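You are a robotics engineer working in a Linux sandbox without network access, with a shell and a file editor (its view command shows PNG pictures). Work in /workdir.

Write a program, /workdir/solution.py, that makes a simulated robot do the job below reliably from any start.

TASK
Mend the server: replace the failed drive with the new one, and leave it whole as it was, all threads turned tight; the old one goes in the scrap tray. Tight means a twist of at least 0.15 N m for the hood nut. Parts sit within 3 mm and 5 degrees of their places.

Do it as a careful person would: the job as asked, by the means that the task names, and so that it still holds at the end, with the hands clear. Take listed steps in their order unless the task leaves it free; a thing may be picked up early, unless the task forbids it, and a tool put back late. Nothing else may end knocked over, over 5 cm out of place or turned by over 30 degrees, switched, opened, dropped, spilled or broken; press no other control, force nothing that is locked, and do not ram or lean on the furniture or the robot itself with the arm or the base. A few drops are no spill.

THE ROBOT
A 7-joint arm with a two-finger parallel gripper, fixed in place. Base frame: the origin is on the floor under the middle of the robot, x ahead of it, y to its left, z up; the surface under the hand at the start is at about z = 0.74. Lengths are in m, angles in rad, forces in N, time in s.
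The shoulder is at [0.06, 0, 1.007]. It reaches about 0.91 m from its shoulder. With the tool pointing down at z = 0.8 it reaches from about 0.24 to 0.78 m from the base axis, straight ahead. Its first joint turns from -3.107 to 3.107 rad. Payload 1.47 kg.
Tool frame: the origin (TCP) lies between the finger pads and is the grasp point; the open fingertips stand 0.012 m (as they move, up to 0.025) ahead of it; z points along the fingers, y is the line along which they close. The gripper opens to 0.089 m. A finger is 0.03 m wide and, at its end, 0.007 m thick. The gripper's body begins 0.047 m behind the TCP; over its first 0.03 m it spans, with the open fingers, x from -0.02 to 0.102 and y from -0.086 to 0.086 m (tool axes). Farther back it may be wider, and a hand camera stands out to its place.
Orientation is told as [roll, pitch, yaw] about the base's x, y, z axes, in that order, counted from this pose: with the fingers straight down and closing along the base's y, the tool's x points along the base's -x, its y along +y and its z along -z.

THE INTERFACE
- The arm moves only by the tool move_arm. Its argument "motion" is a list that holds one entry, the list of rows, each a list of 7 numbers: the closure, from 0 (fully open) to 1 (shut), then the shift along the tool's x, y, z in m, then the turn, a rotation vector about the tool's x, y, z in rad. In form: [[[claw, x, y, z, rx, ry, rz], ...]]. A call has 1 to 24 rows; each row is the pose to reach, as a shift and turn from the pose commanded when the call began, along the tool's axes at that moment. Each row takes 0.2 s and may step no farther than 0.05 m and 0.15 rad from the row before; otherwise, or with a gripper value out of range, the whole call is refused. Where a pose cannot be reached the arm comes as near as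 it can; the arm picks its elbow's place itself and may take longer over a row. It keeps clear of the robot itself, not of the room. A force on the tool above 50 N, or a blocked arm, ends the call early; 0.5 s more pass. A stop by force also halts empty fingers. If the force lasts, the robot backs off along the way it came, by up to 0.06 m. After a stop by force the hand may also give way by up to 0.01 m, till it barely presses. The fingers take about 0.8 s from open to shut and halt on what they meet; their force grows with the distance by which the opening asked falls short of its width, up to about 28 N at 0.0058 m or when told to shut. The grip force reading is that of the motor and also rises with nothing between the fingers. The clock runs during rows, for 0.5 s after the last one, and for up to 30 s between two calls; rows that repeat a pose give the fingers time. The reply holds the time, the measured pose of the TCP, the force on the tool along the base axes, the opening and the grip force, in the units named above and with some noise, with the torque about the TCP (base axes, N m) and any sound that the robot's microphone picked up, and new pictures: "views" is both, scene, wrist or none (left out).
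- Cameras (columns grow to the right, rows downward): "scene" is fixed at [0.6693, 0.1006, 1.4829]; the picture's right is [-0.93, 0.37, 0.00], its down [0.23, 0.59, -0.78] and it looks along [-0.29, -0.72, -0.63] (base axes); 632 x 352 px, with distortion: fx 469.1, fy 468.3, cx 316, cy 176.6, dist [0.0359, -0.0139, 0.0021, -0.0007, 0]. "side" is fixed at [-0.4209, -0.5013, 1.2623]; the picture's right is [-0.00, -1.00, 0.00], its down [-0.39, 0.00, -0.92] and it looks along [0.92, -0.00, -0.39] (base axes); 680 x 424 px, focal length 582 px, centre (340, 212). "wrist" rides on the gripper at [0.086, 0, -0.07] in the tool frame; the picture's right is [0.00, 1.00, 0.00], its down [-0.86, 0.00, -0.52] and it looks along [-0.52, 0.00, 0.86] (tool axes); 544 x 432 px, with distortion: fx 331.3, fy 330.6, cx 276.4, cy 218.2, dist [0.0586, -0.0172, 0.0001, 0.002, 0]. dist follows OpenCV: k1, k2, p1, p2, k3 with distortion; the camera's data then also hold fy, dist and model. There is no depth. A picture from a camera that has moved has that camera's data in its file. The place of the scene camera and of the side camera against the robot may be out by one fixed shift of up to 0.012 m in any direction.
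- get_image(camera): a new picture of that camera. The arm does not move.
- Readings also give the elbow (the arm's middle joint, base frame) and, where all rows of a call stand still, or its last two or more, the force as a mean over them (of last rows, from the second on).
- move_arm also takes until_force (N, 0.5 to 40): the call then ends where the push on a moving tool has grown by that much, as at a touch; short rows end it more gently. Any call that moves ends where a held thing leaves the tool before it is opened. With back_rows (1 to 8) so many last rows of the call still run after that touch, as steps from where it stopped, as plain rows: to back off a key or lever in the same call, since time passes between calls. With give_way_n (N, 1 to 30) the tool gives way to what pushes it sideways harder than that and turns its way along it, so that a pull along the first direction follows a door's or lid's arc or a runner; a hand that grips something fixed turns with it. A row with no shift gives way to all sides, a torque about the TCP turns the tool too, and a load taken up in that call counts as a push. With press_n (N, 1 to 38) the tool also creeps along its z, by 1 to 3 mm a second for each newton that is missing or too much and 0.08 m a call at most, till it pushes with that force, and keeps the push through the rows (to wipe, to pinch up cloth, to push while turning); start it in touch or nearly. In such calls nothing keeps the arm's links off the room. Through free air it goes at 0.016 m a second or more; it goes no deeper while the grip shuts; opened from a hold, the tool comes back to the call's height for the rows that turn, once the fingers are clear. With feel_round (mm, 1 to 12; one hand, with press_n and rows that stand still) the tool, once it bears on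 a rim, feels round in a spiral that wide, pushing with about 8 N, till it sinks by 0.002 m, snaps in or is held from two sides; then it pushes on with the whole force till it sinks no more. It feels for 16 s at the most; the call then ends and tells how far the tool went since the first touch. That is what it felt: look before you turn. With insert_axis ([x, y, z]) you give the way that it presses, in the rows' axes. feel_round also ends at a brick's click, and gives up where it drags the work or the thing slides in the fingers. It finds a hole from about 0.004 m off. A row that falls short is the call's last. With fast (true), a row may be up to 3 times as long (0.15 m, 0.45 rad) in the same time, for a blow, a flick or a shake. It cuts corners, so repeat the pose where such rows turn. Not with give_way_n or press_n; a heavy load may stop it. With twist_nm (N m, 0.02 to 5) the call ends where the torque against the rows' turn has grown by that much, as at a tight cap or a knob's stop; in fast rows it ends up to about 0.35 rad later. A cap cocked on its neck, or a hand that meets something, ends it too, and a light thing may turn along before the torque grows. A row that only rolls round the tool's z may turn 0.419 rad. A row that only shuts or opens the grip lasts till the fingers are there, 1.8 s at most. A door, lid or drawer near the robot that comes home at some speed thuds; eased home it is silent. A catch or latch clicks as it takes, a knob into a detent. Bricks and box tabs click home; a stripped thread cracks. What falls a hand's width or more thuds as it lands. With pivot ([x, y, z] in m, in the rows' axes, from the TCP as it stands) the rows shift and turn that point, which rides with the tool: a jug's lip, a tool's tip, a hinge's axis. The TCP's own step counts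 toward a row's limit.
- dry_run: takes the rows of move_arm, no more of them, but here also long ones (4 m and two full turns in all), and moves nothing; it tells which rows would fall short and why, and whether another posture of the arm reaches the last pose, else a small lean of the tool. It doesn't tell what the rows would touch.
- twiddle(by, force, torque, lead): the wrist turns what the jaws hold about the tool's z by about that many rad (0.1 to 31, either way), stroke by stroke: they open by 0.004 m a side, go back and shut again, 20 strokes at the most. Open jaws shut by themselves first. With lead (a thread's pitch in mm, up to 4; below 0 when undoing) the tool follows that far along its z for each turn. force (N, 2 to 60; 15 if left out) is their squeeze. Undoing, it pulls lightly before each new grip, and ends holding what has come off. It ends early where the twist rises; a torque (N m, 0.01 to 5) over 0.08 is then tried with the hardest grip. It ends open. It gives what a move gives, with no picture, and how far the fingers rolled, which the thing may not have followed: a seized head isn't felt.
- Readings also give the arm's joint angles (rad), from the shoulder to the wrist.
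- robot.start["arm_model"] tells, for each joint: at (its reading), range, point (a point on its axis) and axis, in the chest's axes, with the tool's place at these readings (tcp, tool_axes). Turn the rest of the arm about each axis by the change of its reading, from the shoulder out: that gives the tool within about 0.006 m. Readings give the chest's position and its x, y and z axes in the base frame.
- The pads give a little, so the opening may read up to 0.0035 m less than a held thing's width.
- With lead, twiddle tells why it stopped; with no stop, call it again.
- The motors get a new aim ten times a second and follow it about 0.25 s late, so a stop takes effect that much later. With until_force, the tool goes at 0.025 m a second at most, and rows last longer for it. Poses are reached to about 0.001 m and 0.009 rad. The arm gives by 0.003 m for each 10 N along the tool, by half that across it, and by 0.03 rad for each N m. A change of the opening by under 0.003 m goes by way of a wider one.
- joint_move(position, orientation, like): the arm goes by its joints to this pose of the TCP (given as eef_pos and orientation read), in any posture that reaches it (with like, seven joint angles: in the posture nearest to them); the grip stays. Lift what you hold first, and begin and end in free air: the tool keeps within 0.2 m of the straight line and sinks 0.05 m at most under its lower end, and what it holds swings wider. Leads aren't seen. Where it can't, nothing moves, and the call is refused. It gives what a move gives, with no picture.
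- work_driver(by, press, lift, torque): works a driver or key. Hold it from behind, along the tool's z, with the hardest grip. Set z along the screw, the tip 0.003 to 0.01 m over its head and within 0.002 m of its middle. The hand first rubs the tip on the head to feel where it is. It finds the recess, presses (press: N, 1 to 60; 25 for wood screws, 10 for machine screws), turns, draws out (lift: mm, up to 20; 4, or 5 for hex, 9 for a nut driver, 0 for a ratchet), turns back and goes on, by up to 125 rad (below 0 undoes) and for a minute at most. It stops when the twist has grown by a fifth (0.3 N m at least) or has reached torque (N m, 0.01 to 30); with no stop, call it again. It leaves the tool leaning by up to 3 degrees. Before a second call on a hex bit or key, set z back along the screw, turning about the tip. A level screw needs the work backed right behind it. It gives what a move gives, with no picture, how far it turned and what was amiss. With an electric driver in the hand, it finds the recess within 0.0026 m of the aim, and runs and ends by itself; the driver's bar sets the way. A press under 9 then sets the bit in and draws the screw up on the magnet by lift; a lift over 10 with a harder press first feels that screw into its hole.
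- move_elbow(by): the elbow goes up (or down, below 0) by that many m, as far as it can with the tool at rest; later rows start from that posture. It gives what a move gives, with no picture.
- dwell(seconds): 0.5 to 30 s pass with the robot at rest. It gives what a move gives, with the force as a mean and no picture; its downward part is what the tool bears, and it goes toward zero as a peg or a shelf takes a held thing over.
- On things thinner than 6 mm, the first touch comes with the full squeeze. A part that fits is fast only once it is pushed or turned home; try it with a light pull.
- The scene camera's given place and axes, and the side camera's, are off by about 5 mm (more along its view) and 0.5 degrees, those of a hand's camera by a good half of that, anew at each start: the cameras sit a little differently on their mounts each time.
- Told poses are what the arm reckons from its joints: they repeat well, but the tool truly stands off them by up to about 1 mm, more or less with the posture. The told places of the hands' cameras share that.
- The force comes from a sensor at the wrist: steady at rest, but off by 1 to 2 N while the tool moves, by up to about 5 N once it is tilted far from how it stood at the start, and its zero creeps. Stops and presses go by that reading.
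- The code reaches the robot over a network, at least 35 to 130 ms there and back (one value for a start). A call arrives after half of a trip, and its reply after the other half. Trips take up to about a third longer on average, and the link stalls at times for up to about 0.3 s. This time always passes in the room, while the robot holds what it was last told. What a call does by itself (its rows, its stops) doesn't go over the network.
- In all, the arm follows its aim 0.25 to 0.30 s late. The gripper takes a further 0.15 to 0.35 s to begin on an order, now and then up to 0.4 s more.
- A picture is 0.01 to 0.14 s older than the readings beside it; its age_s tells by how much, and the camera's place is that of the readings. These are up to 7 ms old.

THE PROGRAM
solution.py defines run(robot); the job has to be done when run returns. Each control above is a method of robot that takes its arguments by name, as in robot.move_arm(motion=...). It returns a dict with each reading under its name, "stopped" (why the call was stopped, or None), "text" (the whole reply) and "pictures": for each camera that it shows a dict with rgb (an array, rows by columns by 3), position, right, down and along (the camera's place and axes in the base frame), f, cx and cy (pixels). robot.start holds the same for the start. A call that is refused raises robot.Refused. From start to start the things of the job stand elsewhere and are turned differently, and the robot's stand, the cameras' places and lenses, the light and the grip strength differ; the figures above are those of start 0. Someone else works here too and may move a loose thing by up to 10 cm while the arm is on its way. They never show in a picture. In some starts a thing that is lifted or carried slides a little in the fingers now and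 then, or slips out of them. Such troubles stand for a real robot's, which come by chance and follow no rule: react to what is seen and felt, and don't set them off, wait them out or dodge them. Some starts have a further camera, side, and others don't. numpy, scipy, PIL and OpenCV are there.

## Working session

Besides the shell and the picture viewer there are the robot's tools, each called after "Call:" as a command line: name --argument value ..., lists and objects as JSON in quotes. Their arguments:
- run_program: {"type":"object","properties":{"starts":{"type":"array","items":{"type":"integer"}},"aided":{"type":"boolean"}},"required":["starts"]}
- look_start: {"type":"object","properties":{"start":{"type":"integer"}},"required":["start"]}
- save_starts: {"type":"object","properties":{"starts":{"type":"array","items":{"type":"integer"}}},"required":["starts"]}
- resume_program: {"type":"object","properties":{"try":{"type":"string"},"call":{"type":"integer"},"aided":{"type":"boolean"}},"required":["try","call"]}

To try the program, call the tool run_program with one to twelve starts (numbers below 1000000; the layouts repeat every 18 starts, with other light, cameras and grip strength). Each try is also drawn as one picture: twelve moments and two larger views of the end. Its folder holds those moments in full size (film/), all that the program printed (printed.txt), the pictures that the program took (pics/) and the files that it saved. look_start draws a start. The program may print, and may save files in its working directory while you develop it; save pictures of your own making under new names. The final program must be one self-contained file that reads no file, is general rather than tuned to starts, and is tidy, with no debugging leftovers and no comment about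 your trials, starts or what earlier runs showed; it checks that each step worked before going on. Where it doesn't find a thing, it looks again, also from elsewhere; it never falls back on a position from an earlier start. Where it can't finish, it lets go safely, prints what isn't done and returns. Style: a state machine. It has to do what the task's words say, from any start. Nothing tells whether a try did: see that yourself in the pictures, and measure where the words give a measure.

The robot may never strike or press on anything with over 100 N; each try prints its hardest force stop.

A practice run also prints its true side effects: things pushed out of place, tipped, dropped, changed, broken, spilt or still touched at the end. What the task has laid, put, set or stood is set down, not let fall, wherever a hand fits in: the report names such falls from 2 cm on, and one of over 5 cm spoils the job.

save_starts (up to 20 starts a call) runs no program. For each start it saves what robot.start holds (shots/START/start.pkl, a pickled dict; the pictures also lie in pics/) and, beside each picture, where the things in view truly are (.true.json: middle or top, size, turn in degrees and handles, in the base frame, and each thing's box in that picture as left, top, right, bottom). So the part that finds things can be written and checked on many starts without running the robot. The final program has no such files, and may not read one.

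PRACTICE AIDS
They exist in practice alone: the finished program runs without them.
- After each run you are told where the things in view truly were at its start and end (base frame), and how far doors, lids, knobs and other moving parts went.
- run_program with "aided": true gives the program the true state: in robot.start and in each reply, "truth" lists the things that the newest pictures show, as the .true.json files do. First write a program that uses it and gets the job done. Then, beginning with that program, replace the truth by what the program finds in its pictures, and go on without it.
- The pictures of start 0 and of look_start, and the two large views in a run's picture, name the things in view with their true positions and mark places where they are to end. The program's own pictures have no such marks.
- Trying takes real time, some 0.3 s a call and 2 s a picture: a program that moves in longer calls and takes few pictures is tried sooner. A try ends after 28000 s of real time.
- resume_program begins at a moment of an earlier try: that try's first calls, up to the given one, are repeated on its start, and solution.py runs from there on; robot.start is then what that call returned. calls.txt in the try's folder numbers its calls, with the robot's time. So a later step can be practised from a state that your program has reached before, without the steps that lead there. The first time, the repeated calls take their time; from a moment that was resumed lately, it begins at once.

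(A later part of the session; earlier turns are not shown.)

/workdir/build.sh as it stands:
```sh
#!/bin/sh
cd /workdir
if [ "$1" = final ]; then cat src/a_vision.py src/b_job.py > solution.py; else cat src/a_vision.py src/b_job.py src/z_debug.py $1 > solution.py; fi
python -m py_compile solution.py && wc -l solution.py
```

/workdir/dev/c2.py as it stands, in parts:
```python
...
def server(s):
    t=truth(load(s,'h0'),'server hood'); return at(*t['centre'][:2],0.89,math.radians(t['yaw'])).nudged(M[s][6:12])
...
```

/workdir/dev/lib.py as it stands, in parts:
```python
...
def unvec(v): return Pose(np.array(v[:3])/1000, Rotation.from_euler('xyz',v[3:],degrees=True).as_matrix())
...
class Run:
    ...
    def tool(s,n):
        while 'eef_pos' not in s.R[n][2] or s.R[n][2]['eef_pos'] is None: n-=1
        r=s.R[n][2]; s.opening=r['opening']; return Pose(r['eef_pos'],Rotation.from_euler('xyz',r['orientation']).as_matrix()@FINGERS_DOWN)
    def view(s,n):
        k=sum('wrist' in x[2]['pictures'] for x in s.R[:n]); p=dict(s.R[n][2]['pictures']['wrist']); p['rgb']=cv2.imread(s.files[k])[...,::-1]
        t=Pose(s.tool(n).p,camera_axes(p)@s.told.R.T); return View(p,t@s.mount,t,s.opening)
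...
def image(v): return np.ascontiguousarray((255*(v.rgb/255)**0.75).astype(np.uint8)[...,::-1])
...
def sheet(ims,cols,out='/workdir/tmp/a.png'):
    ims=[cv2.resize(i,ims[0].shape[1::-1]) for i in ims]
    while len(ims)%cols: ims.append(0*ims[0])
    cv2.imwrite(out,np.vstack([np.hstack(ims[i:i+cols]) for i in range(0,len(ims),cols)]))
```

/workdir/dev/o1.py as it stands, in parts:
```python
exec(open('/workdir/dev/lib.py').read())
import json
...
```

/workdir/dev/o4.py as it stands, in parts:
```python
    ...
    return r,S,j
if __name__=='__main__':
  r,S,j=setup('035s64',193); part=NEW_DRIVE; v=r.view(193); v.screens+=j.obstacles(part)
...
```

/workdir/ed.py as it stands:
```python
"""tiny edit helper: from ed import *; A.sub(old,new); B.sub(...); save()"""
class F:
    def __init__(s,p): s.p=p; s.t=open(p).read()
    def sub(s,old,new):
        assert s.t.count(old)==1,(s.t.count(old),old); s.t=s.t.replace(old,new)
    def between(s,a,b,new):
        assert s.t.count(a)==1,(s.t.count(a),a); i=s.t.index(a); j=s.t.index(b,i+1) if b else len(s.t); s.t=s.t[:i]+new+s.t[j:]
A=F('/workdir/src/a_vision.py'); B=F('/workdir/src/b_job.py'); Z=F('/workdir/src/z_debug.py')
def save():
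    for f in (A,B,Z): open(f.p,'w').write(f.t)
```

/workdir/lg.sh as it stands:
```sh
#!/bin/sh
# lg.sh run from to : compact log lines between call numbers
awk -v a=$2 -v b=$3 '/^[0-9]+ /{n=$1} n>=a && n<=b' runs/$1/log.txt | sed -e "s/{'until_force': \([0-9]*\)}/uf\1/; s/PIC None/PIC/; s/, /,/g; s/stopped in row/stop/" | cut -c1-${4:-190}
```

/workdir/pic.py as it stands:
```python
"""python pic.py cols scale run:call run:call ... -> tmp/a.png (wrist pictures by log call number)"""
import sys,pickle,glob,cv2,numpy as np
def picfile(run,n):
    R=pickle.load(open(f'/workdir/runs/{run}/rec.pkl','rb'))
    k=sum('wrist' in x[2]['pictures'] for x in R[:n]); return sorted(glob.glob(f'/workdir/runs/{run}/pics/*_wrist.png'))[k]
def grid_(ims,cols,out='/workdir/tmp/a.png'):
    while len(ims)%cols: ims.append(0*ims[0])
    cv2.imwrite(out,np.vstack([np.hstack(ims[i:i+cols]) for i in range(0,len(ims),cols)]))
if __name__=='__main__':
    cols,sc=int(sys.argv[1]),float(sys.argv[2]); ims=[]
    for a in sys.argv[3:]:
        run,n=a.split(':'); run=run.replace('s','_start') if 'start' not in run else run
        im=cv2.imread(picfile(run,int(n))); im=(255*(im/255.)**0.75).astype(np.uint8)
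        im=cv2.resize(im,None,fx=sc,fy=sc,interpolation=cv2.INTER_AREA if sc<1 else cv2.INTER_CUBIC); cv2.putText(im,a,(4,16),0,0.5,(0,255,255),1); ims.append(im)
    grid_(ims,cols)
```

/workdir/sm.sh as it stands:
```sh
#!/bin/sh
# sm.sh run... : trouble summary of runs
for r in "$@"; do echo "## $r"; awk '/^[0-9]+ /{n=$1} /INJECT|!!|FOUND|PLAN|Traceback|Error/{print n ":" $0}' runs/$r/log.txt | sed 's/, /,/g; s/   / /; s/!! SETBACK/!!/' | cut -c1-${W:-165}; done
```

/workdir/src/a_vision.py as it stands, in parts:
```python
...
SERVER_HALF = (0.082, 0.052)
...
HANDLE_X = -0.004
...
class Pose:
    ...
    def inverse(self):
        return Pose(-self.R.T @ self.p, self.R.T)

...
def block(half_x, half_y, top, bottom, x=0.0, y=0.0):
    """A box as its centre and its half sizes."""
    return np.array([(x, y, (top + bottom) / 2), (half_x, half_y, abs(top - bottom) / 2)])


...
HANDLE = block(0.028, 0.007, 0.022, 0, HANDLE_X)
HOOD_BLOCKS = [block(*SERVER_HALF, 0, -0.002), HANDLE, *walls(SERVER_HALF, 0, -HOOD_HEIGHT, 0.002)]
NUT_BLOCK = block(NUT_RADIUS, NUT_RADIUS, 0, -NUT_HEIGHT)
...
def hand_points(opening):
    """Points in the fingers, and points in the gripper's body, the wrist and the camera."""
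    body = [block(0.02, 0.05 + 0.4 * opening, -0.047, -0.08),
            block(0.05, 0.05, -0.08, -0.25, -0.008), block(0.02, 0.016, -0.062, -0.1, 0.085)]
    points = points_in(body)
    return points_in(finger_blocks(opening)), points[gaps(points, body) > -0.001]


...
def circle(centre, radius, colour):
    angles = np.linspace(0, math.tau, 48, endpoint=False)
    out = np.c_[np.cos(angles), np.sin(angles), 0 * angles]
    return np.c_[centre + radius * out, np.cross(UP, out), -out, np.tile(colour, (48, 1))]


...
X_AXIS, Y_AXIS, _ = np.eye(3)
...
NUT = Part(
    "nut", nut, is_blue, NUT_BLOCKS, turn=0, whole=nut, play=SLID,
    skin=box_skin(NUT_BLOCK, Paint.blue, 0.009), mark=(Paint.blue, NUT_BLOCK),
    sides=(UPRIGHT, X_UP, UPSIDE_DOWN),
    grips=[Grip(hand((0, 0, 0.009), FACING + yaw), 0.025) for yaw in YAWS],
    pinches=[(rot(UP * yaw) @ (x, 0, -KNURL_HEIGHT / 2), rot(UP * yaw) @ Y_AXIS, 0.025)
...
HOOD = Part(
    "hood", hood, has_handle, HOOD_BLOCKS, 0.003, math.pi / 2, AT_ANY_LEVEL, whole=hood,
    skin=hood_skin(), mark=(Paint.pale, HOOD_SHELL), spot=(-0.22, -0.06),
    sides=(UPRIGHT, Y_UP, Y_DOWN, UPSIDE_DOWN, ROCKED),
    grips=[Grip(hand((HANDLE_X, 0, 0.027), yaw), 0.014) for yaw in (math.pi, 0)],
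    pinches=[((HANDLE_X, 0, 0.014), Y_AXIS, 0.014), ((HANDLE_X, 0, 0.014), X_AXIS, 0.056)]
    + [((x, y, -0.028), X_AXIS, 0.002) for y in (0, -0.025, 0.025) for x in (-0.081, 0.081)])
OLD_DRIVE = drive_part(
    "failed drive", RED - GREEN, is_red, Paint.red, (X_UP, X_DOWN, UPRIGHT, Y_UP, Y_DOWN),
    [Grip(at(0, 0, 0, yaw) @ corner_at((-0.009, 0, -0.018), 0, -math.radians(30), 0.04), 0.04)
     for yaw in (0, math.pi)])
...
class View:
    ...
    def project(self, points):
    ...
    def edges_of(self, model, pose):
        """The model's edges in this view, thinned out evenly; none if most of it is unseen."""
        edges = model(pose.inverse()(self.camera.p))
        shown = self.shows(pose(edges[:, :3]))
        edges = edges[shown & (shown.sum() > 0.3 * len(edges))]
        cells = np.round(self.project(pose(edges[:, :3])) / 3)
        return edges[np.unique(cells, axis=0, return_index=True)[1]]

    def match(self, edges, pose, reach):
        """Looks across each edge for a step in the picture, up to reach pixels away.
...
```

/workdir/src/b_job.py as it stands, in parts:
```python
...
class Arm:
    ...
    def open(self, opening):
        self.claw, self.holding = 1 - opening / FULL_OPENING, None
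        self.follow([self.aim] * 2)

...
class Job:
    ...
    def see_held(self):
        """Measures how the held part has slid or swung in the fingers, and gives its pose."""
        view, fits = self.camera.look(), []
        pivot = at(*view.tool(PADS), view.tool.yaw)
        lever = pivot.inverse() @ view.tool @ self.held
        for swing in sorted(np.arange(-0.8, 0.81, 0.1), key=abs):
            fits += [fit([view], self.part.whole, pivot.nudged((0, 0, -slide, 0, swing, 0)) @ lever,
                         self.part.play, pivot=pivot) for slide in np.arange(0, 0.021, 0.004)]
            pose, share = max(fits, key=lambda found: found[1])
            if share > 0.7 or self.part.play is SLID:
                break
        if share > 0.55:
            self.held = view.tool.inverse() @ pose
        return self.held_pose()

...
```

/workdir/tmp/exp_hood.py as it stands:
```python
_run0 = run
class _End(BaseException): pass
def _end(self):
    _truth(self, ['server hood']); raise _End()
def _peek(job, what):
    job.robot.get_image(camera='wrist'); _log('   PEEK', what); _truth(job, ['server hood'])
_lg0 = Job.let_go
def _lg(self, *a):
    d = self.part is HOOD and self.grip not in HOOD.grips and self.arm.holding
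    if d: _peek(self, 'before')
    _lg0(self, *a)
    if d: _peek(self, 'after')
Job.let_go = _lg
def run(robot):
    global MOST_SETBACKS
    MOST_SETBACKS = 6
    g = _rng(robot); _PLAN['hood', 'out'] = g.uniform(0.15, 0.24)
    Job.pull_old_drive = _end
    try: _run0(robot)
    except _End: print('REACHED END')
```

Call:
run_program --starts '[77,78,79,80]' --aided true

```text
start 77: the program ran to its end; ended at 588 s after 193 calls; force stops 0; side effects: none; picture: runs/039_start77/film.png
truly, at the start (base frame, m): server hood middle [0.441, -0.512, 0.879], turned -135.0 degrees; drive middle [0.349, -0.66, 0.81], turned -135.0 degrees; hood nut middle [0.399, -0.554, 0.899], turned -135.0 degrees; scrap tray top [0.187, -0.668, 0.752], turned -45.0 degrees; server middle [0.441, -0.512, 0.825], turned -135.0 degrees; brown work board middle [0.427, -0.498, 0.761], turned -135.0 degrees
truly, at the end (base frame, m): server hood middle [0.601, -0.27, 0.8], turned -45.0 degrees; drive middle [0.484, -0.47, 0.822], turned -135.0 degrees; drive middle [0.463, -0.49, 0.822], turned -135.0 degrees; drive middle [0.349, -0.66, 0.81], turned -135.0 degrees; drive middle [0.422, -0.531, 0.822], turned -135.0 degrees; hood nut middle [0.265, -0.547, 0.757], turned 45.0 degrees; failed drive middle [0.443, -0.511, 0.822], turned -135.0 degrees; scrap tray top [0.187, -0.668, 0.752], turned -45.0 degrees; server middle [0.441, -0.512, 0.825], turned -135.0 degrees
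Trying to put the hood aside: the part isn't in the fingers
Trying to lift the hood off: the hood lies awkwardly
Trying to lift the hood off: the hood lies awkwardly
Trying to lift the hood off: the hood lies awkwardly
Trying to lift a part that lies awkwardly: something is in the way round the hood
Trying to lift the hood off: the hood lies awkwardly
Trying to lift a part that lies awkwardly: something is in the way round the hood
Not done: lift the hood off; put the hood aside; pull the failed drive; lay it in the scrap tray; fetch the new drive; put it in the empty bay; press the drives home; fetch the hood; put the hood back on; fetch the nut; set it on the stud; screw it down; turn it tight

start 78: the program ran to its end; ended at 484 s after 158 calls; force stops 0; side effects: none; picture: runs/039_start78/film.png
truly, at the start (base frame, m): server hood middle [0.477, -0.477, 0.879], turned -135.0 degrees; drive middle [0.385, -0.625, 0.81], turned -135.0 degrees; hood nut middle [0.434, -0.519, 0.899], turned -135.0 degrees; scrap tray top [0.222, -0.632, 0.752], turned -45.0 degrees; scrap tray middle [0.222, -0.632, 0.762], turned -45.0 degrees
truly, at the end (base frame, m): server hood middle [0.63, -0.235, 0.8], turned 135.0 degrees; drive middle [0.519, -0.434, 0.822], turned -135.0 degrees; drive middle [0.498, -0.455, 0.822], turned -135.0 degrees; drive middle [0.385, -0.625, 0.81], turned -135.0 degrees; drive middle [0.457, -0.496, 0.822], turned -135.0 degrees; hood nut middle [0.3, -0.513, 0.757], turned 45.0 degrees; failed drive middle [0.478, -0.475, 0.822], turned -135.0 degrees; scrap tray top [0.222, -0.632, 0.752], turned -45.0 degrees; server middle [0.477, -0.477, 0.825], turned -135.0 degrees; brown work board middle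 [0.462, -0.463, 0.761], turned -135.0 degrees
Trying to put the hood aside: the part isn't in the fingers
Trying to lift the hood off: the hood lies awkwardly
Trying to lift the hood off: the hood lies awkwardly
Trying to lift a part that lies awkwardly: something is in the way round the hood
Trying to lift the hood off: the hood lies awkwardly
Trying to lift a part that lies awkwardly: something is in the way round the hood
Trying to lift the hood off: the hood lies awkwardly
Not done: lift the hood off; put the hood aside; pull the failed drive; lay it in the scrap tray; fetch the new drive; put it in the empty bay; press the drives home; fetch the hood; put the hood back on; fetch the nut; set it on the stud; screw it down; turn it tight

start 79: the program ran to its end; ended at 571 s after 193 calls; force stops 0; side effects: none; picture: runs/039_start79/film.png
truly, at the start (base frame, m): server hood middle [0.441, -0.371, 0.879], turned -135.0 degrees; drive middle [0.349, -0.519, 0.81], turned -135.0 degrees; hood nut middle [0.399, -0.413, 0.899], turned -135.0 degrees; scrap tray top [0.187, -0.526, 0.752], turned -45.0 degrees
truly, at the end (base frame, m): server hood middle [0.598, -0.126, 0.8], turned 135.0 degrees; drive middle [0.484, -0.328, 0.822], turned -135.0 degrees; drive middle [0.463, -0.349, 0.822], turned -135.0 degrees; drive middle [0.349, -0.519, 0.81], turned -135.0 degrees; drive middle [0.422, -0.39, 0.822], turned -135.0 degrees; hood nut middle [0.264, -0.406, 0.757], turned 45.0 degrees; failed drive middle [0.443, -0.369, 0.822], turned -135.0 degrees; scrap tray top [0.187, -0.526, 0.752], turned -45.0 degrees
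Trying to lift the hood off: the part isn't in the fingers
Trying to put the hood aside: the part isn't in the fingers
Trying to lift the hood off: the hood lies awkwardly
Trying to set that part down better: the part isn't in the fingers
Trying to lift the hood off: the hood lies awkwardly
Trying to lift the hood off: the hood lies awkwardly
Trying to lift a part that lies awkwardly: something is in the way round the hood
Trying to lift the hood off: the hood lies awkwardly
Trying to lift a part that lies awkwardly: something is in the way round the hood
Not done: lift the hood off; put the hood aside; pull the failed drive; lay it in the scrap tray; fetch the new drive; put it in the empty bay; press the drives home; fetch the hood; put the hood back on; fetch the nut; set it on the stud; screw it down; turn it tight

start 80: the program ran to its end; ended at 486 s after 157 calls; force stops 0; side effects: none; picture: runs/039_start80/film.png
truly, at the start (base frame, m): server hood middle [0.441, -0.441, 0.879], turned -135.0 degrees; drive middle [0.349, -0.59, 0.81], turned -135.0 degrees; hood nut middle [0.399, -0.484, 0.899], turned -135.0 degrees; scrap tray top [0.318, -0.679, 0.752], turned 136.0 degrees; server middle [0.441, -0.441, 0.825], turned -135.0 degrees; brown work board middle [0.427, -0.427, 0.761], turned -135.0 degrees
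truly, at the end (base frame, m): server hood middle [0.598, -0.2, 0.8], turned -15.0 degrees; drive middle [0.484, -0.399, 0.822], turned -135.0 degrees; drive middle [0.463, -0.419, 0.822], turned -135.0 degrees; drive middle [0.349, -0.59, 0.81], turned -135.0 degrees; drive middle [0.422, -0.46, 0.822], turned -135.0 degrees; hood nut middle [0.264, -0.477, 0.757], turned 45.0 degrees; failed drive middle [0.443, -0.44, 0.822], turned -135.0 degrees; scrap tray top [0.318, -0.679, 0.752], turned 136.0 degrees; server middle [0.441, -0.441, 0.825], turned -135.0 degrees; brown work board middle [0.427, -0.427, 0.761], turned -135.0 degrees
Trying to put the hood aside: the part isn't in the fingers
Trying to lift the hood off: the hood lies awkwardly
Trying to lift the hood off: the hood lies awkwardly
Trying to lift a part that lies awkwardly: something is in the way round the hood
Trying to lift the hood off: the hood lies awkwardly
Trying to lift a part that lies awkwardly: something is in the way round the hood
Trying to lift the hood off: the hood lies awkwardly
Not done: lift the hood off; put the hood aside; pull the failed drive; lay it in the scrap tray; fetch the new drive; put it in the empty bay; press the drives home; fetch the hood; put the hood back on; fetch the nut; set it on the stud; screw it down; turn it tight
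```

```bash
cd /workdir && W=150 ./sm.sh 039_start77 039_start78 039_start80; grep -A1 PEEK runs/039_start7[78]/log.txt | grep TRUTH | cut -c1-120; ./lg.sh 039_start78 112 126
```

```text
## 039_start77
60: INJECT ('hood','out') 0.185 [-94.1,-25.9,91.2,0.2,0.1,-0.2]
62:!! park_hood the part isn't in the fingers
73: FOUND hood 0.95 tilt 180 yaw 0 [-254,-18,-109] ('err',[0,0,1],'true tilt',180)
75:!! lift_hood the hood lies awkwardly
77: PLAN 180 ('w',0.002,'pick','yaw -89 tilt -44','place','yaw 180 tilt 44',[-230.0,-60.0,-90.0],90,'mid') 13s
117: FOUND hood 1.00 tilt 157 yaw -87 [-280,-68,-110] ('err',[1,0,1],'true tilt',156)
119:!! lift_hood the hood lies awkwardly
121: PLAN 180 ('w',0.002,'pick','yaw -177 tilt -14','place','yaw 180 tilt 51',[-290.0,-60.0,-90.0],90,'mid') 29s
161: FOUND hood 0.99 tilt 90 yaw -89 [-285,-60,-90] ('err',[1,1,0],'true tilt',90)
163:!! lift_hood the hood lies awkwardly
165: PLAN 180 ('w',0.056,'pick','yaw 0 tilt 29','place','yaw -60 tilt -59',[-220.0,-60.0,-100.0],0,'goal') 1s
171:!! lift_awkward_part something is in the way round the hood
181: FOUND hood 1.00 tilt 90 yaw -89 [-263,-59,-90] ('err',[-14,-15,0],'true tilt',90)
184:!! lift_hood the hood lies awkwardly
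186: PLAN 180 ('w',0.056,'pick','yaw 0 tilt -30','place','yaw 60 tilt 60',[-220.0,-60.0,-100.0],0,'goal') 1s
192:!! lift_awkward_part something is in the way round the hood
## 039_start78
60: INJECT ('hood','out') 0.201 [-125.8,-34.3,90.3,-0.3,-0.2,0.2]
62:!! park_hood the part isn't in the fingers
73: FOUND hood 0.98 tilt 180 yaw -178 [-276,-24,-110] ('err',[0,-1,1],'true tilt',180)
75:!! lift_hood the hood lies awkwardly
77: PLAN 180 ('w',0.002,'pick','yaw -88 tilt -44','place','yaw 0 tilt 44',[-270.0,-60.0,-90.0],90,'mid') 13s
111: FOUND hood 1.00 tilt 90 yaw -90 [-278,-62,-89] ('err',[0,-1,0],'true tilt',90)
113:!! lift_hood the hood lies awkwardly
115: PLAN 180 ('w',0.056,'pick','yaw 179 tilt 30','place','yaw -119 tilt -60',[-220.0,-60.0,-100.0],0,'goal') 1s
121:!! lift_awkward_part something is in the way round the hood
132: FOUND hood 1.00 tilt 90 yaw -90 [-279,-62,-90] ('err',[0,-1,0],'true tilt',90)
135:!! lift_hood the hood lies awkwardly
137: PLAN 180 ('w',0.056,'pick','yaw 179 tilt 30','place','yaw -90 tilt -60',[-220.0,-60.0,-100.0],0,'goal') 0s
143:!! lift_awkward_part something is in the way round the hood
154: FOUND hood 0.99 tilt 90 yaw -90 [-279,-62,-90] ('err',[0,-1,0],'true tilt',90)
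157:!! lift_hood the hood lies awkwardly
## 039_start80
60: INJECT ('hood','out') 0.24 [-157.1,-43.1,91.8,0.0,0.0,-0.1]
62:!! park_hood the part isn't in the fingers
73: FOUND hood 0.93 tilt 155 yaw 128 [-158,-161,-110] ('err',[0,1,1],'true tilt',156)
75:!! lift_hood the hood lies awkwardly
77: PLAN 180 ('w',0.002,'pick','yaw 38 tilt 14','place','yaw -150 tilt -50',[-271.0,-55.0,-90.0],90,'mid') 20s
112: FOUND hood 0.99 tilt 90 yaw 120 [-280,-60,-90] ('err',[-1,-1,-1],'true tilt',90)
114:!! lift_hood the hood lies awkwardly
116: PLAN 180 ('w',0.056,'pick','yaw -149 tilt 29','place','yaw -119 tilt -59',[-220.0,-60.0,-100.0],0,'goal') 1s
122:!! lift_awkward_part something is in the way round the hood
132: FOUND hood 0.99 tilt 90 yaw 120 [-280,-60,-90] ('err',[-1,-1,-1],'true tilt',90)
134:!! lift_hood the hood lies awkwardly
136: PLAN 180 ('w',0.056,'pick','yaw -149 tilt 30','place','yaw -29 tilt -60',[-220.0,-60.0,-100.0],0,'goal') 1s
143:!! lift_awkward_part something is in the way round the hood
154: FOUND hood 1.00 tilt 90 yaw 120 [-299,-71,-90] ('err',[5,21,0],'true tilt',90)
156:!! lift_hood the hood lies awkwardly
runs/039_start77/log.txt-   TRUTH server hood [-219.0, -62.0, -71.0] yaw 90 tilt 78
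runs/039_start77/log.txt-   TRUTH server hood [-280.0, -68.0, -111.0] yaw 93 tilt 156
runs/039_start77/log.txt-   TRUTH server hood [-288.0, -60.0, -89.0] yaw 90 tilt 95
runs/039_start77/log.txt-   TRUTH server hood [-284.0, -60.0, -90.0] yaw 90 tilt 90
runs/039_start78/log.txt-   TRUTH server hood [-280.0, -63.0, -90.0] yaw 270 tilt 90
runs/039_start78/log.txt-   TRUTH server hood [-280.0, -63.0, -90.0] yaw 270 tilt 90
112 move 6  393.4 [0.5329,-0.2233,1.0716] [-0.004,0.449,2.355] F [0.4,-1.1,0.0] w 0.0888 J [-0.9,-0.2,0.4,0.4] 
113 PIC
!! SETBACK lift_hood the hood lies awkwardly
== lift_awkward_part
114 move 2  394.6 [0.5331,-0.223,1.0719] [-0.002,0.449,2.356] F [0.3,-1.2,0.0] w 0.0888 J [-0.9,-0.2,0.4,0.4] 
115 PIC
   PLAN 180 ('w',0.056,'pick','yaw 179 tilt 30','place','yaw -119 tilt -60',[-220.0,-60.0,-100.0],0,'goal') 1s
116 move 2  397.3 [0.5331,-0.223,1.0719] [-0.002,0.449,2.356] F [0.2,-1.22,0.13] w 0.0708 J [-0.9,-0.2,0.4,0.4] 
117 move 19  401.7 [0.6117,-0.26,0.9566] [-0.002,-0.523,0.775] F [0.2,-1.1,0.1] w 0.0708 J [-1.0,0.4,0.5,1.6] 
118 move 4 uf10 405.6 [0.6112,-0.2592,0.8787] [0.0,-0.522,0.783] F [0.2,-1.1,0.2] w 0.0708 J [-1.0,0.5,0.5,1.5] 
119 move 2  406.6 [0.6115,-0.2597,0.8696] [0.0,-0.522,0.783] F [-0.1,-1.1,0.5] w 0.0708 J [-1.0,0.6,0.5,1.5] 
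120 move 12 uf4 408.0 [0.6119,-0.2606,0.8619] [0.0,-0.524,0.784] F [-0.8,-1.8,0.6] w 0.0708 J [-1.0,0.6,0.5,1.5] stop 4: FORCE
121 move 24 uf4 409.3 [0.6118,-0.2603,0.8619] [-0.003,-0.526,0.785] F [-0.6,-1.4,1.2] w 0.0712 J [-1.0,0.6,0.5,1.5] stop 4: FORCE
!! SETBACK lift_awkward_part something is in the way round the hood
== lift_hood
122 move 2  410.7 [0.6118,-0.2601,0.8617] [-0.003,-0.526,0.785] F [-0.06,-1.09,0.5] w 0.0888 J [-1.0,0.6,0.5,1.5] 
123 move 12  413.7 [0.6125,-0.2596,1.0654] [0.0,-0.52,0.78] F [-0.2,-1.2,0.3] w 0.0888 J [-1.0,0.4,0.4,1.7] 
124 move 19  418.1 [0.5434,-0.1907,1.0713] [0.003,0.447,2.349] F [0.0,-1.2,0.6] w 0.0888 J [-0.8,-0.2,0.5,0.5] 
125 PIC
126 move 4  419.7 [0.5631,-0.2611,1.0653] [-0.372,0.283,2.246] F [0.2,-1.1,0.1] w 0.0888 J [-0.9,0.0,0.3,0.1] 
```

```bash
cd /workdir && ./lg.sh 039_start77 84 104 170; ls runs/039_start77/pics | grep png | tr '\n' ' ' | cut -c400-900
```

```text
84 move 2 uf4 331.3 [0.5456,-0.3718,0.8079] [0.002,0.782,2.358] F [0.5,0.0,0.3] w 0.0169 J [0.1,0.8,-1.0,1.3] 
   take hood [-253.9,-17.6,-119.3,-180.0,0.0,-179.5] w 0.002 off [0.1,-0.1,0.0,-0.2,0.1,-0.2]
85 move 2  332.7 [0.5455,-0.3718,0.8078] [0.004,0.782,2.359] F [0.19,0.03,0.46] w 0.0023 J [0.1,0.8,-1.0,1.3] 
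86 move 5  334.3 [0.5451,-0.372,0.8175] [0.009,0.785,2.363] F [0.2,0.1,-2.3] w 0.0029 J [0.1,0.8,-1.0,1.3] 
87 move 24  339.8 [0.5446,-0.3716,1.0449] [-0.002,0.783,2.356] F [0.1,-0.2,-2.4] w 0.0029 J [-0.7,0.0,0.1,0.5] 
88 move 6  341.6 [0.545,-0.372,1.0938] [-0.002,0.783,2.356] F [0.4,-0.1,-2.3] w 0.0029 J [-0.7,-0.0,0.1,0.4] 
== set_part_right
89 move 23  346.9 [0.4785,-0.2764,1.0937] [0.002,-0.791,0.777] F [0.6,0.2,-2.4] w 0.0029 J [-0.9,0.1,-0.0,1.3] 
90 PIC
   held hood 0.67 [-229.1,-58.4,170.7,-101.6,-0.0,89.9] slip [2.0,24.0,-0.7,-11.9,0.0,-0.1]
91 move 2  349.3 [0.4784,-0.2761,1.1086] [0.0,-0.784,0.778] F [0.1,0.0,-2.1] w 0.0029 J [-0.9,0.1,-0.0,1.3] 
92 move 3  350.5 [0.4727,-0.279,1.109] [-0.007,-0.993,0.787] F [0.7,0.3,-2.1] w 0.0029 J [-1.0,0.1,-0.1,1.2] 
93 move 8 uf10 361.1 [0.4734,-0.2795,0.8639] [-0.005,-0.991,0.787] F [1.1,-0.3,-2.2] w 0.0029 J [-1.0,0.4,0.0,0.7] 
94 move 7 uf4 363.1 [0.4738,-0.2792,0.8365] [-0.007,-0.991,0.787] F [0.6,0.2,-2.1] w 0.0029 J [-1.0,0.5,0.0,0.7] 
95 move 9 uf4 365.8 [0.4737,-0.2789,0.821] [0.005,-0.995,0.778] F [0.7,-0.1,-2.2] w 0.0029 J [-1.0,0.5,0.0,0.7] 
96 PIC
   held hood 0.55 [-232.7,-60.1,-69.9,-47.9,0.7,90.0] slip [2.1,1.1,6.7,30.1,0.2,0.5]
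97 move 15 uf4 370.9 [0.4458,-0.308,0.8177] [0.005,-0.995,0.778] F [1.1,-0.2,-2.1] w 0.0029 J [-1.0,0.5,-0.0,0.6] 
98 move 4 uf4 372.4 [0.4517,-0.3027,0.8216] [0.003,-0.995,0.778] F [0.3,0.2,-2.1] w 0.0029 J [-1.0,0.5,-0.0,0.7] 
99 move 4 uf4 373.8 [0.4574,-0.2961,0.8228] [0.005,-0.995,0.778] F [0.6,0.3,-2.1] w 0.0029 J [-1.0,0.5,-0.0,0.7] 
100 move 4 uf4 375.2 [0.4629,-0.2905,0.8236] [0.005,-0.995,0.778] F [0.8,0.0,-2.1] w 0.0029 J [-1.0,0.5,-0.0,0.7] 
101 move 4 uf4 376.7 [0.4688,-0.2852,0.8236] [0.005,-0.995,0.778] F [0.4,-0.1,-2.0] w 0.0029 J [-1.0,0.5,-0.0,0.7] 
102 move 4 uf4 378.1 [0.4747,-0.2783,0.8225] [0.005,-0.995,0.778] F [0.5,0.0,-2.0] w 0.0029 J [-1.0,0.5,0.0,0.7] 
103 PIC
   PEEK before
   TRUTH server hood [-219.0,-62.0,-71.0] yaw 90 tilt 78
104 move 2  379.5 [0.4747,-0.2784,0.8226] [0.005,-0.995,0.778] F [0.35,-0.16,-0.46] w 0.0169 J [-1.0,0.5,0.0,0.7] 
t.png 123_wrist.png 130_wrist.png 132_wrist.png 134_wrist.png 136_wrist.png 139_wrist.png 141_wrist.png 157_wrist.png 163_wrist.png 169_wrist.png 171_wrist.png 177_wrist.png 179_wrist.png 181_wrist.png 185_wrist.png 187_wrist.png 189_wrist.png 200_wrist.png 202_wrist.png 204_wrist.png 206_wrist.png 210_wrist.png 212_wrist.png 
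```

```bash
cd /workdir && python - <<'E'
import re,glob,ast,numpy as np,collections
rows=collections.defaultdict(list)
for f in glob.glob('runs/03[2-9]_*/log.txt'):
    w=None
    for l in open(f):
        m=re.match(r'   take (.*?) \[.*\] w ([\d.]+)',l)
        if m: w=float(m.group(2))
        m=re.match(r'   held (.*?) ([\d.]+) (\[.*?\]) slip (\[.*\])',l)
        if m:
            s=ast.literal_eval(m.group(4)); from scipy.spatial.transform import Rotation as R
            ang=np.degrees(R.from_euler('xyz',s[3:],degrees=True).magnitude())
            rows[m.group(1),round(w,3)].append((float(m.group(2)),ang,np.linalg.norm(s[:3]),f[5:16]))
for k,v in sorted(rows.items()):
    small=[r[0] for r in v if r[1]<4]; big=[(r[0],round(r[1])) for r in v if r[1]>=4]
    print(k,len(v),'small: ',np.round(np.percentile(small,[0,10,50]),2) if small else '', 'big',sorted(big)[:24])
E
python pic.py 2 1 039s77:123 039s77:130 2>&1 | tail -1; ls runs/039_start77/pics | grep png | tr '\n' ' ' | cut -c280-420
```

```text
('failed drive', 0.04) 47 small:  [0.64 0.79 0.83] big [(0.56, 5), (0.61, 6), (0.62, 6), (0.75, 12), (0.78, 26), (0.83, 28), (0.83, 33), (0.86, 40), (0.88, 32), (0.88, 39)]
('hood', 0.002) 59 small:  [0.37 0.56 0.8 ] big [(0.37, 28), (0.55, 30), (0.56, 10), (0.57, 17), (0.57, 33), (0.58, 6), (0.58, 22), (0.58, 28), (0.58, 29), (0.58, 33), (0.61, 6), (0.63, 5), (0.63, 22), (0.64, 5), (0.64, 17), (0.65, 6), (0.66, 5), (0.66, 6), (0.66, 23), (0.66, 30), (0.67, 6), (0.67, 12), (0.67, 23), (0.67, 31)]
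('hood', 0.014) 63 small:  [0.69 0.76 0.85] big []
('new drive', 0.01) 32 small:  [0.65 0.7  0.78] big []
('new drive', 0.04) 2 small:  [0.81 0.81 0.82] big []
('new drive', 0.076) 28 small:  [0.54 0.62 0.75] big [(0.62, 23), (0.74, 5), (0.74, 5)]
('nut', 0.018) 2 small:  [0.7  0.71 0.75] big []
('nut', 0.025) 98 small:  [0.37 0.73 0.8 ] big []
080_wrist.png 082_wrist.png 085_wrist.png 087_wrist.png 090_wrist.png 092_wrist.png 107_wrist.png 114_wrist.png 121_wrist.png 123_wrist.png 1
```

```bash
cd /workdir && python pic.py 2 1 039s77:107 039s77:114 2>&1 | tail -1; cat dev/lib.py | head -60
```

```text
import pickle,glob,re,sys,time
exec(open('/workdir/src/a_vision.py').read()+open('/workdir/src/b_job.py').read())
def unvec(v): return Pose(np.array(v[:3])/1000, Rotation.from_euler('xyz',v[3:],degrees=True).as_matrix())
def vec(P): return np.round(np.r_[P.p*1000,np.degrees(Rotation.from_matrix(P.R).as_euler('xyz'))],1).tolist()
class Run:
    def __init__(s,name):
        s.name=name; s.d='/workdir/runs/'+(name.replace('s','_start') if 'start' not in name else name)
        s.R=pickle.load(open(s.d+'/rec.pkl','rb')); s.log=open(s.d+'/log.txt').read()
        m=re.findall(r'mount (\[.*?\]) server (\[.*?\])',s.log)[-1]; s.server=unvec(eval(m[1]))
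        p=s.R[0][2]['pictures']['wrist']; s.told=s.tool(0).inverse()@Pose(p['position'],camera_axes(p)); s.mount=s.told@unvec(eval(m[0]))
        s.files=sorted(glob.glob(s.d+'/pics/*_wrist.png'))
    def tool(s,n):
        while 'eef_pos' not in s.R[n][2] or s.R[n][2]['eef_pos'] is None: n-=1
        r=s.R[n][2]; s.opening=r['opening']; return Pose(r['eef_pos'],Rotation.from_euler('xyz',r['orientation']).as_matrix()@FINGERS_DOWN)
    def view(s,n):
        k=sum('wrist' in x[2]['pictures'] for x in s.R[:n]); p=dict(s.R[n][2]['pictures']['wrist']); p['rgb']=cv2.imread(s.files[k])[...,::-1]
        t=Pose(s.tool(n).p,camera_axes(p)@s.told.R.T); return View(p,t@s.mount,t,s.opening)
    def pics(s,n,count): return [i for i in range(n,len(s.R)) if s.R[i][0]=='get_image'][:count]
    def truth(s,n,name): return [t for t in s.R[n][2].get('truth',[]) if t['name']==name]
    def seen(s,name):
        return s.server@unvec(eval(re.findall(r'see %s \d.\d\d (\[.*?\])'%name,s.log)[0]))
def image(v): return np.ascontiguousarray((255*(v.rgb/255)**0.75).astype(np.uint8)[...,::-1])
def crop(v,centre,pts=(),half=60,scale=3,col=(0,0,255)):
    c=v.project(np.array([centre]))[0]; M=np.array([[scale,0,scale*(half-c[0])],[0,scale,scale*(half-c[1])]])
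    im=cv2.warpAffine(image(v),M,(round(2*half*scale),)*2,flags=cv2.INTER_CUBIC)
    if len(pts):
        for q in v.project(np.array(pts))@M[:,:2].T+M[:,2]: cv2.circle(im,tuple(np.round(q*8).astype(int).tolist()),6,col,-1,cv2.LINE_AA,3)
    return im
def sheet(ims,cols,out='/workdir/tmp/a.png'):
    ims=[cv2.resize(i,ims[0].shape[1::-1]) for i in ims]
    while len(ims)%cols: ims.append(0*ims[0])
    cv2.imwrite(out,np.vstack([np.hstack(ims[i:i+cols]) for i in range(0,len(ims),cols)]))
```

View /workdir/tmp/a.png

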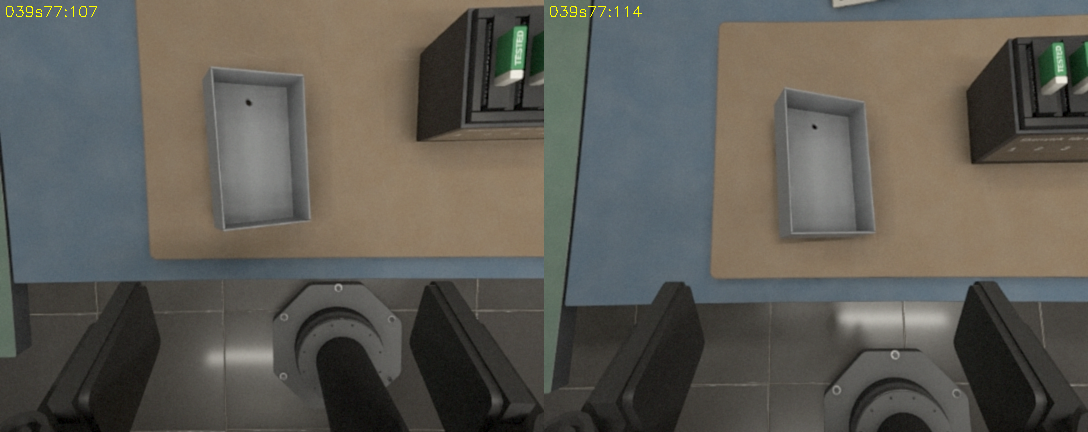

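```bash
cd /workdir && cat > dev/h5.py <<'E'
exec(open('/workdir/dev/lib.py').read())
import ast
def held_cases(name,w):
    r=Run(name); n=0; out=[]; cur=None
    for l in r.log.split('\n'):
        m=re.match(r'(\d+) ',l)
        if m: n=int(m.group(1))
        m=re.match(r'   take (.*?) (\[.*?\]) w ([\d.]+)',l)
        if m: cur=(m.group(1), r.tool(n).inverse()@r.server@unvec(ast.literal_eval(m.group(2))), float(m.group(3)))
        m=re.match(r'   held (.*?) ([\d.]+) (\[.*?\]) slip (\[.*\])',l)
        if m and abs(cur[2]-w)<1e-4: out.append((r,n,cur[1],float(m.group(2)),m.group(4)))
    return out
if __name__=='__main__':
    ims=[]
    for name in ('039s77','039s78','039s80'):
        for r,n,held,share,slip in held_cases(name,0.002)[:4 if name=='039s77' else 1]:
            v=r.view(n); P=v.tool@held; e=v.edges_of(hood,P); im=image(v)
            for q in v.project(P(e[:,:3])): cv2.circle(im,tuple(np.round(q).astype(int).tolist()),1,(0,0,255),-1)
            cv2.putText(im,f'{name} {n} {share}',(5,15),0,0.5,(0,255,255)); ims.append(cv2.resize(im,None,fx=.75,fy=.75,interpolation=cv2.INTER_AREA))
    sheet(ims,3)
E
python dev/h5.py
```

```text
(no output)
```

View /workdir/tmp/a.png

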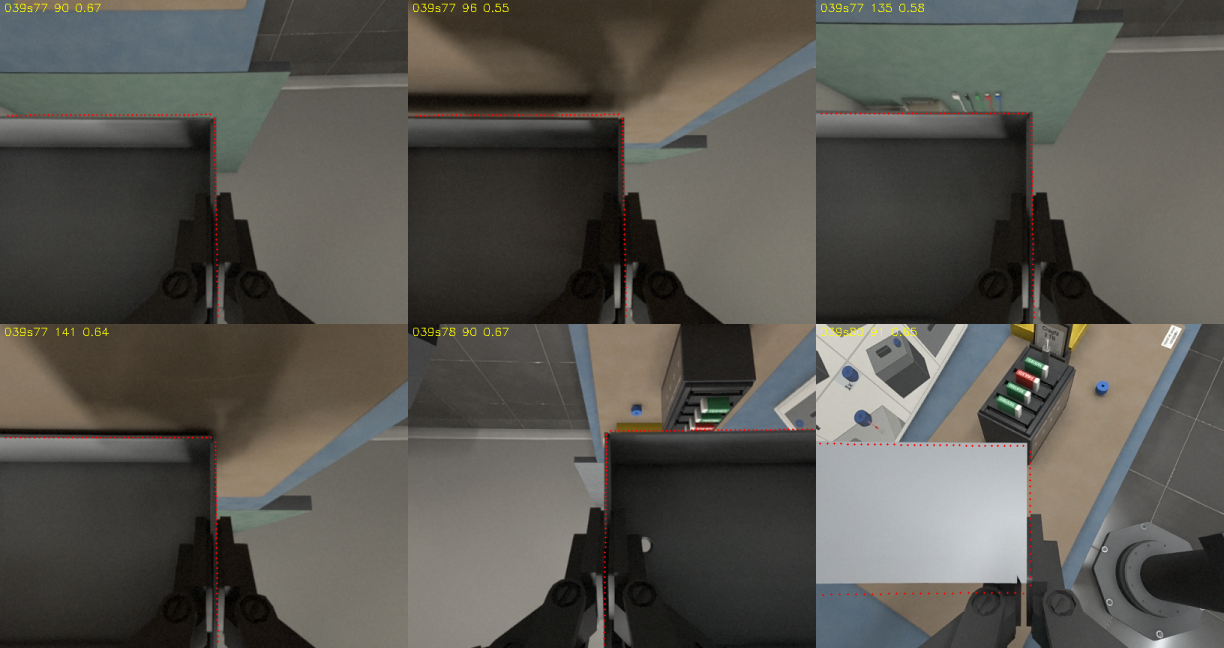

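```bash
cd /workdir && grep -h "held hood" runs/03[5-9]_*/log.txt | awk '$3>0.68' | sed 's/.*hood \([0-9.]*\).*slip/\1/' | python -c "
import sys,ast
for l in sys.stdin:
    a,b=l.split(' ',1); s=ast.literal_eval(b)
    if max(map(abs,s[3:]))>3: print(a,s)
"; python - <<'E'
exec(open('/workdir/src/a_vision.py').read())
print([len(x) for x in hand_points(0.017)], [len(p.points) for p in (NUT,HOOD,OLD_DRIVE)])
E
```

```text
0.72 [2.1, 2.6, -0.3, -5.0, -0.1, -0.0]
0.74 [0.9, 3.2, 6.9, 7.3, 0.2, 0.2]
0.73 [-0.6, 6.0, 3.5, -4.1, -0.4, 0.5]
0.71 [0.3, -3.5, -0.4, 6.6, 0.4, 0.1]
0.85 [-2.4, 24.6, -12.4, -37.1, 0.6, 0.5]
0.75 [0.0, -9.0, -16.6, 29.0, 0.3, 0.2]
0.91 [-0.7, 1.1, 0.8, 4.5, 0.0, -0.0]
0.91 [-0.5, 1.3, 0.8, 4.4, 0.0, -0.0]
[500, 1206] [135, 1730, 411]
```

```bash
cd /workdir && cat > tmp/e1.py <<'E'
from ed import *
A.sub("HOOD_BLOCKS = [block(*SERVER_HALF, 0, -0.002), HANDLE,","HOOD_BLOCKS = [block(*SERVER_HALF, 0, -0.006), HANDLE,")
A.sub("""    pinches=[((HANDLE_X, 0, 0.014), Y_AXIS, 0.014), ((HANDLE_X, 0, 0.014), X_AXIS, 0.056)]
""","""    pinches=[((HANDLE_X, 0, z), axis, width) for axis, width in ((Y_AXIS, 0.014), (X_AXIS, 0.056))
             for z in (0.021, 0.014)]
""")
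B.sub('''        """Measures how the held part has slid or swung in the fingers, and gives its pose."""
''','''        """Measures how the held part has slid or swung in the fingers, and gives its pose.

        Other grips than the job's show little of the part, so there only a good fit counts.
        """
''')
B.sub("        if share > 0.55:\n            self.held =","        if share > (0.55 if self.grip in self.part.grips else 0.75):\n            self.held =")
save()
E
PYTHONPATH=. python tmp/e1.py && ./build.sh "tmp/inject.py tmp/exp_hood.py"; sed -n 1,40p dev/o5.py
```

```text
1820 solution.py
exec(open('/workdir/dev/o4.py').read().split("\nif __name__")[0])
r,S,j=setup(sys.argv[1],0); v0=int(re.search(r'== unscrew_nut\n(?:\d+ move.*\n)*(\d+) PIC',r.log)[1]); v1=int(re.search(r'== lift_hood\n(?:\d+ move.*\n)*(\d+) PIC',r.log)[1])
for part,xy,side,yaw in eval(sys.argv[2]):
    r,S,j=setup(sys.argv[1],0)
    if part is NUT: j.places[HOOD]=S
    v=r.view(v1 if part is HOOD else v0 if part is NUT else int(sys.argv[3])); v.screens+=j.obstacles(part); P=part.resting_at(j.board@at(*xy,0,math.radians(yaw)),side); t0=time.time(); o=[part.name,xy,tilt(P),yaw,'gap%d'%(1000*clearance(P.raised(0.003)(part.points),[(p,[x for x in b if not any(x is y for y in BENCH_BLOCKS)]) for p,b in j.obstacles(part)]))]
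    for _ in range(5):
        if j.roomiest(part,P,part.grips): o+=['OK']; break
        places=sum([v.free_places(part,s,j.board@at(*part.spot,0),P) for s in part.sides],[])
        m=j.plan_move(part,P,places)
        if not m: o+=['NONE']; break
        o+=['w%d'%(m[0].width*1000)+'r'*int(m[0].slack>0.0041),tl(S,P,m[0]),'->',tl(S,m[1],m[0]),'t%d |'%tilt(m[1])]; P=m[1]
    print(*o,'%.0fs'%(time.time()-t0),flush=True)
```

Call:
run_program --starts '[77,78,79,80]' --aided true

```text
start 77: the program ran to its end; ended at 413 s after 168 calls; force stops 0; side effects: server hood on the floor; picture: runs/040_start77/film.png
truly, at the start (base frame, m): server hood middle [0.441, -0.512, 0.879], turned -135.0 degrees; drive middle [0.349, -0.66, 0.81], turned -135.0 degrees; hood nut middle [0.399, -0.554, 0.899], turned -135.0 degrees; scrap tray top [0.187, -0.668, 0.752], turned -45.0 degrees; server middle [0.441, -0.512, 0.825], turned -135.0 degrees; brown work board middle [0.427, -0.498, 0.761], turned -135.0 degrees
truly, at the end (base frame, m): server hood middle [0.429, -0.18, 0.031], turned 166.0 degrees; drive middle [0.484, -0.47, 0.822], turned -135.0 degrees; drive middle [0.463, -0.49, 0.822], turned -135.0 degrees; drive middle [0.349, -0.66, 0.81], turned -135.0 degrees; drive middle [0.422, -0.531, 0.822], turned -135.0 degrees; hood nut middle [0.264, -0.547, 0.757], turned 45.0 degrees; failed drive middle [0.443, -0.511, 0.822], turned -135.0 degrees; scrap tray top [0.187, -0.668, 0.752], turned -45.0 degrees; scrap tray middle [0.187, -0.668, 0.762], turned -45.0 degrees; server middle [0.441, -0.512, 0.825], turned -135.0 degrees
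Trying to put the hood aside: the part isn't in the fingers
Trying to lift the hood off: the hood isn't to be seen
Trying to lift the hood off: the hood isn't to be seen
Trying to lift the hood off: the hood isn't to be seen
Trying to lift the hood off: the hood isn't to be seen
Trying to lift the hood off: the hood isn't to be seen
Trying to lift the hood off: the hood isn't to be seen
Not done: lift the hood off; put the hood aside; pull the failed drive; lay it in the scrap tray; fetch the new drive; put it in the empty bay; press the drives home; fetch the hood; put the hood back on; fetch the nut; set it on the stud; screw it down; turn it tight

start 78: the program ran to its end; ended at 496 s after 157 calls; force stops 0; side effects: none; picture: runs/040_start78/film.png
truly, at the start (base frame, m): server hood middle [0.477, -0.477, 0.879], turned -135.0 degrees; drive middle [0.385, -0.625, 0.81], turned -135.0 degrees; hood nut middle [0.434, -0.519, 0.899], turned -135.0 degrees; scrap tray top [0.222, -0.632, 0.752], turned -45.0 degrees; scrap tray middle [0.222, -0.632, 0.762], turned -45.0 degrees
truly, at the end (base frame, m): server hood middle [0.582, -0.397, 0.8], turned -48.0 degrees; drive middle [0.519, -0.434, 0.822], turned -135.0 degrees; drive middle [0.498, -0.455, 0.822], turned -135.0 degrees; drive middle [0.385, -0.625, 0.81], turned -135.0 degrees; drive middle [0.457, -0.496, 0.822], turned -135.0 degrees; hood nut middle [0.299, -0.512, 0.757], turned 46.0 degrees; failed drive middle [0.478, -0.475, 0.822], turned -135.0 degrees; scrap tray top [0.222, -0.632, 0.752], turned -45.0 degrees; server middle [0.477, -0.477, 0.825], turned -135.0 degrees; brown work board middle [0.462, -0.463, 0.761], turned -135.0 degrees
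Trying to put the hood aside: the part isn't in the fingers
Trying to lift the hood off: the hood lies awkwardly
Trying to lift the hood off: the hood lies awkwardly
Trying to lift a part that lies awkwardly: the part isn't in the fingers
Trying to lift the hood off: the hood lies awkwardly
Trying to lift a part that lies awkwardly: something is in the way round the hood
Trying to lift the hood off: the hood lies awkwardly
Not done: lift the hood off; put the hood aside; pull the failed drive; lay it in the scrap tray; fetch the new drive; put it in the empty bay; press the drives home; fetch the hood; put the hood back on; fetch the nut; set it on the stud; screw it down; turn it tight

start 79: the program ran to its end; ended at 468 s after 152 calls; force stops 0; side effects: none; picture: runs/040_start79/film.png
truly, at the start (base frame, m): server hood middle [0.441, -0.371, 0.879], turned -135.0 degrees; drive middle [0.349, -0.519, 0.81], turned -135.0 degrees; hood nut middle [0.399, -0.413, 0.899], turned -135.0 degrees; scrap tray top [0.187, -0.526, 0.752], turned -45.0 degrees
truly, at the end (base frame, m): server hood middle [0.548, -0.172, 0.779], turned -165.0 degrees; drive middle [0.484, -0.328, 0.822], turned -135.0 degrees; drive middle [0.463, -0.349, 0.822], turned -135.0 degrees; drive middle [0.349, -0.519, 0.81], turned -135.0 degrees; drive middle [0.422, -0.39, 0.822], turned -135.0 degrees; hood nut middle [0.265, -0.406, 0.757], turned 31.0 degrees; failed drive middle [0.443, -0.369, 0.822], turned -135.0 degrees; scrap tray top [0.187, -0.526, 0.752], turned -45.0 degrees; server middle [0.441, -0.371, 0.825], turned -135.0 degrees; brown work board middle [0.427, -0.356, 0.761], turned -135.0 degrees
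Trying to put the hood aside: the part isn't in the fingers
Trying to lift the hood off: the hood lies awkwardly
Trying to lift the hood off: the hood lies awkwardly
REACHED END

start 80: the program ran to its end; ended at 470 s after 149 calls; force stops 0; side effects: none; picture: runs/040_start80/film.png
truly, at the start (base frame, m): server hood middle [0.441, -0.441, 0.879], turned -135.0 degrees; drive middle [0.349, -0.59, 0.81], turned -135.0 degrees; hood nut middle [0.399, -0.484, 0.899], turned -135.0 degrees; scrap tray top [0.318, -0.679, 0.752], turned 136.0 degrees; server middle [0.441, -0.441, 0.825], turned -135.0 degrees; brown work board middle [0.427, -0.427, 0.761], turned -135.0 degrees
truly, at the end (base frame, m): server hood middle [0.559, -0.249, 0.779], turned -45.0 degrees; drive middle [0.484, -0.399, 0.822], turned -135.0 degrees; drive middle [0.463, -0.419, 0.822], turned -135.0 degrees; drive middle [0.349, -0.59, 0.81], turned -135.0 degrees; drive middle [0.422, -0.46, 0.822], turned -135.0 degrees; hood nut middle [0.264, -0.476, 0.757], turned 45.0 degrees; failed drive middle [0.443, -0.44, 0.822], turned -135.0 degrees; scrap tray top [0.318, -0.679, 0.752], turned 136.0 degrees; server middle [0.441, -0.441, 0.825], turned -135.0 degrees
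Trying to put the hood aside: the part isn't in the fingers
Trying to lift the hood off: the hood lies awkwardly
Trying to lift the hood off: the hood lies awkwardly
REACHED END
```

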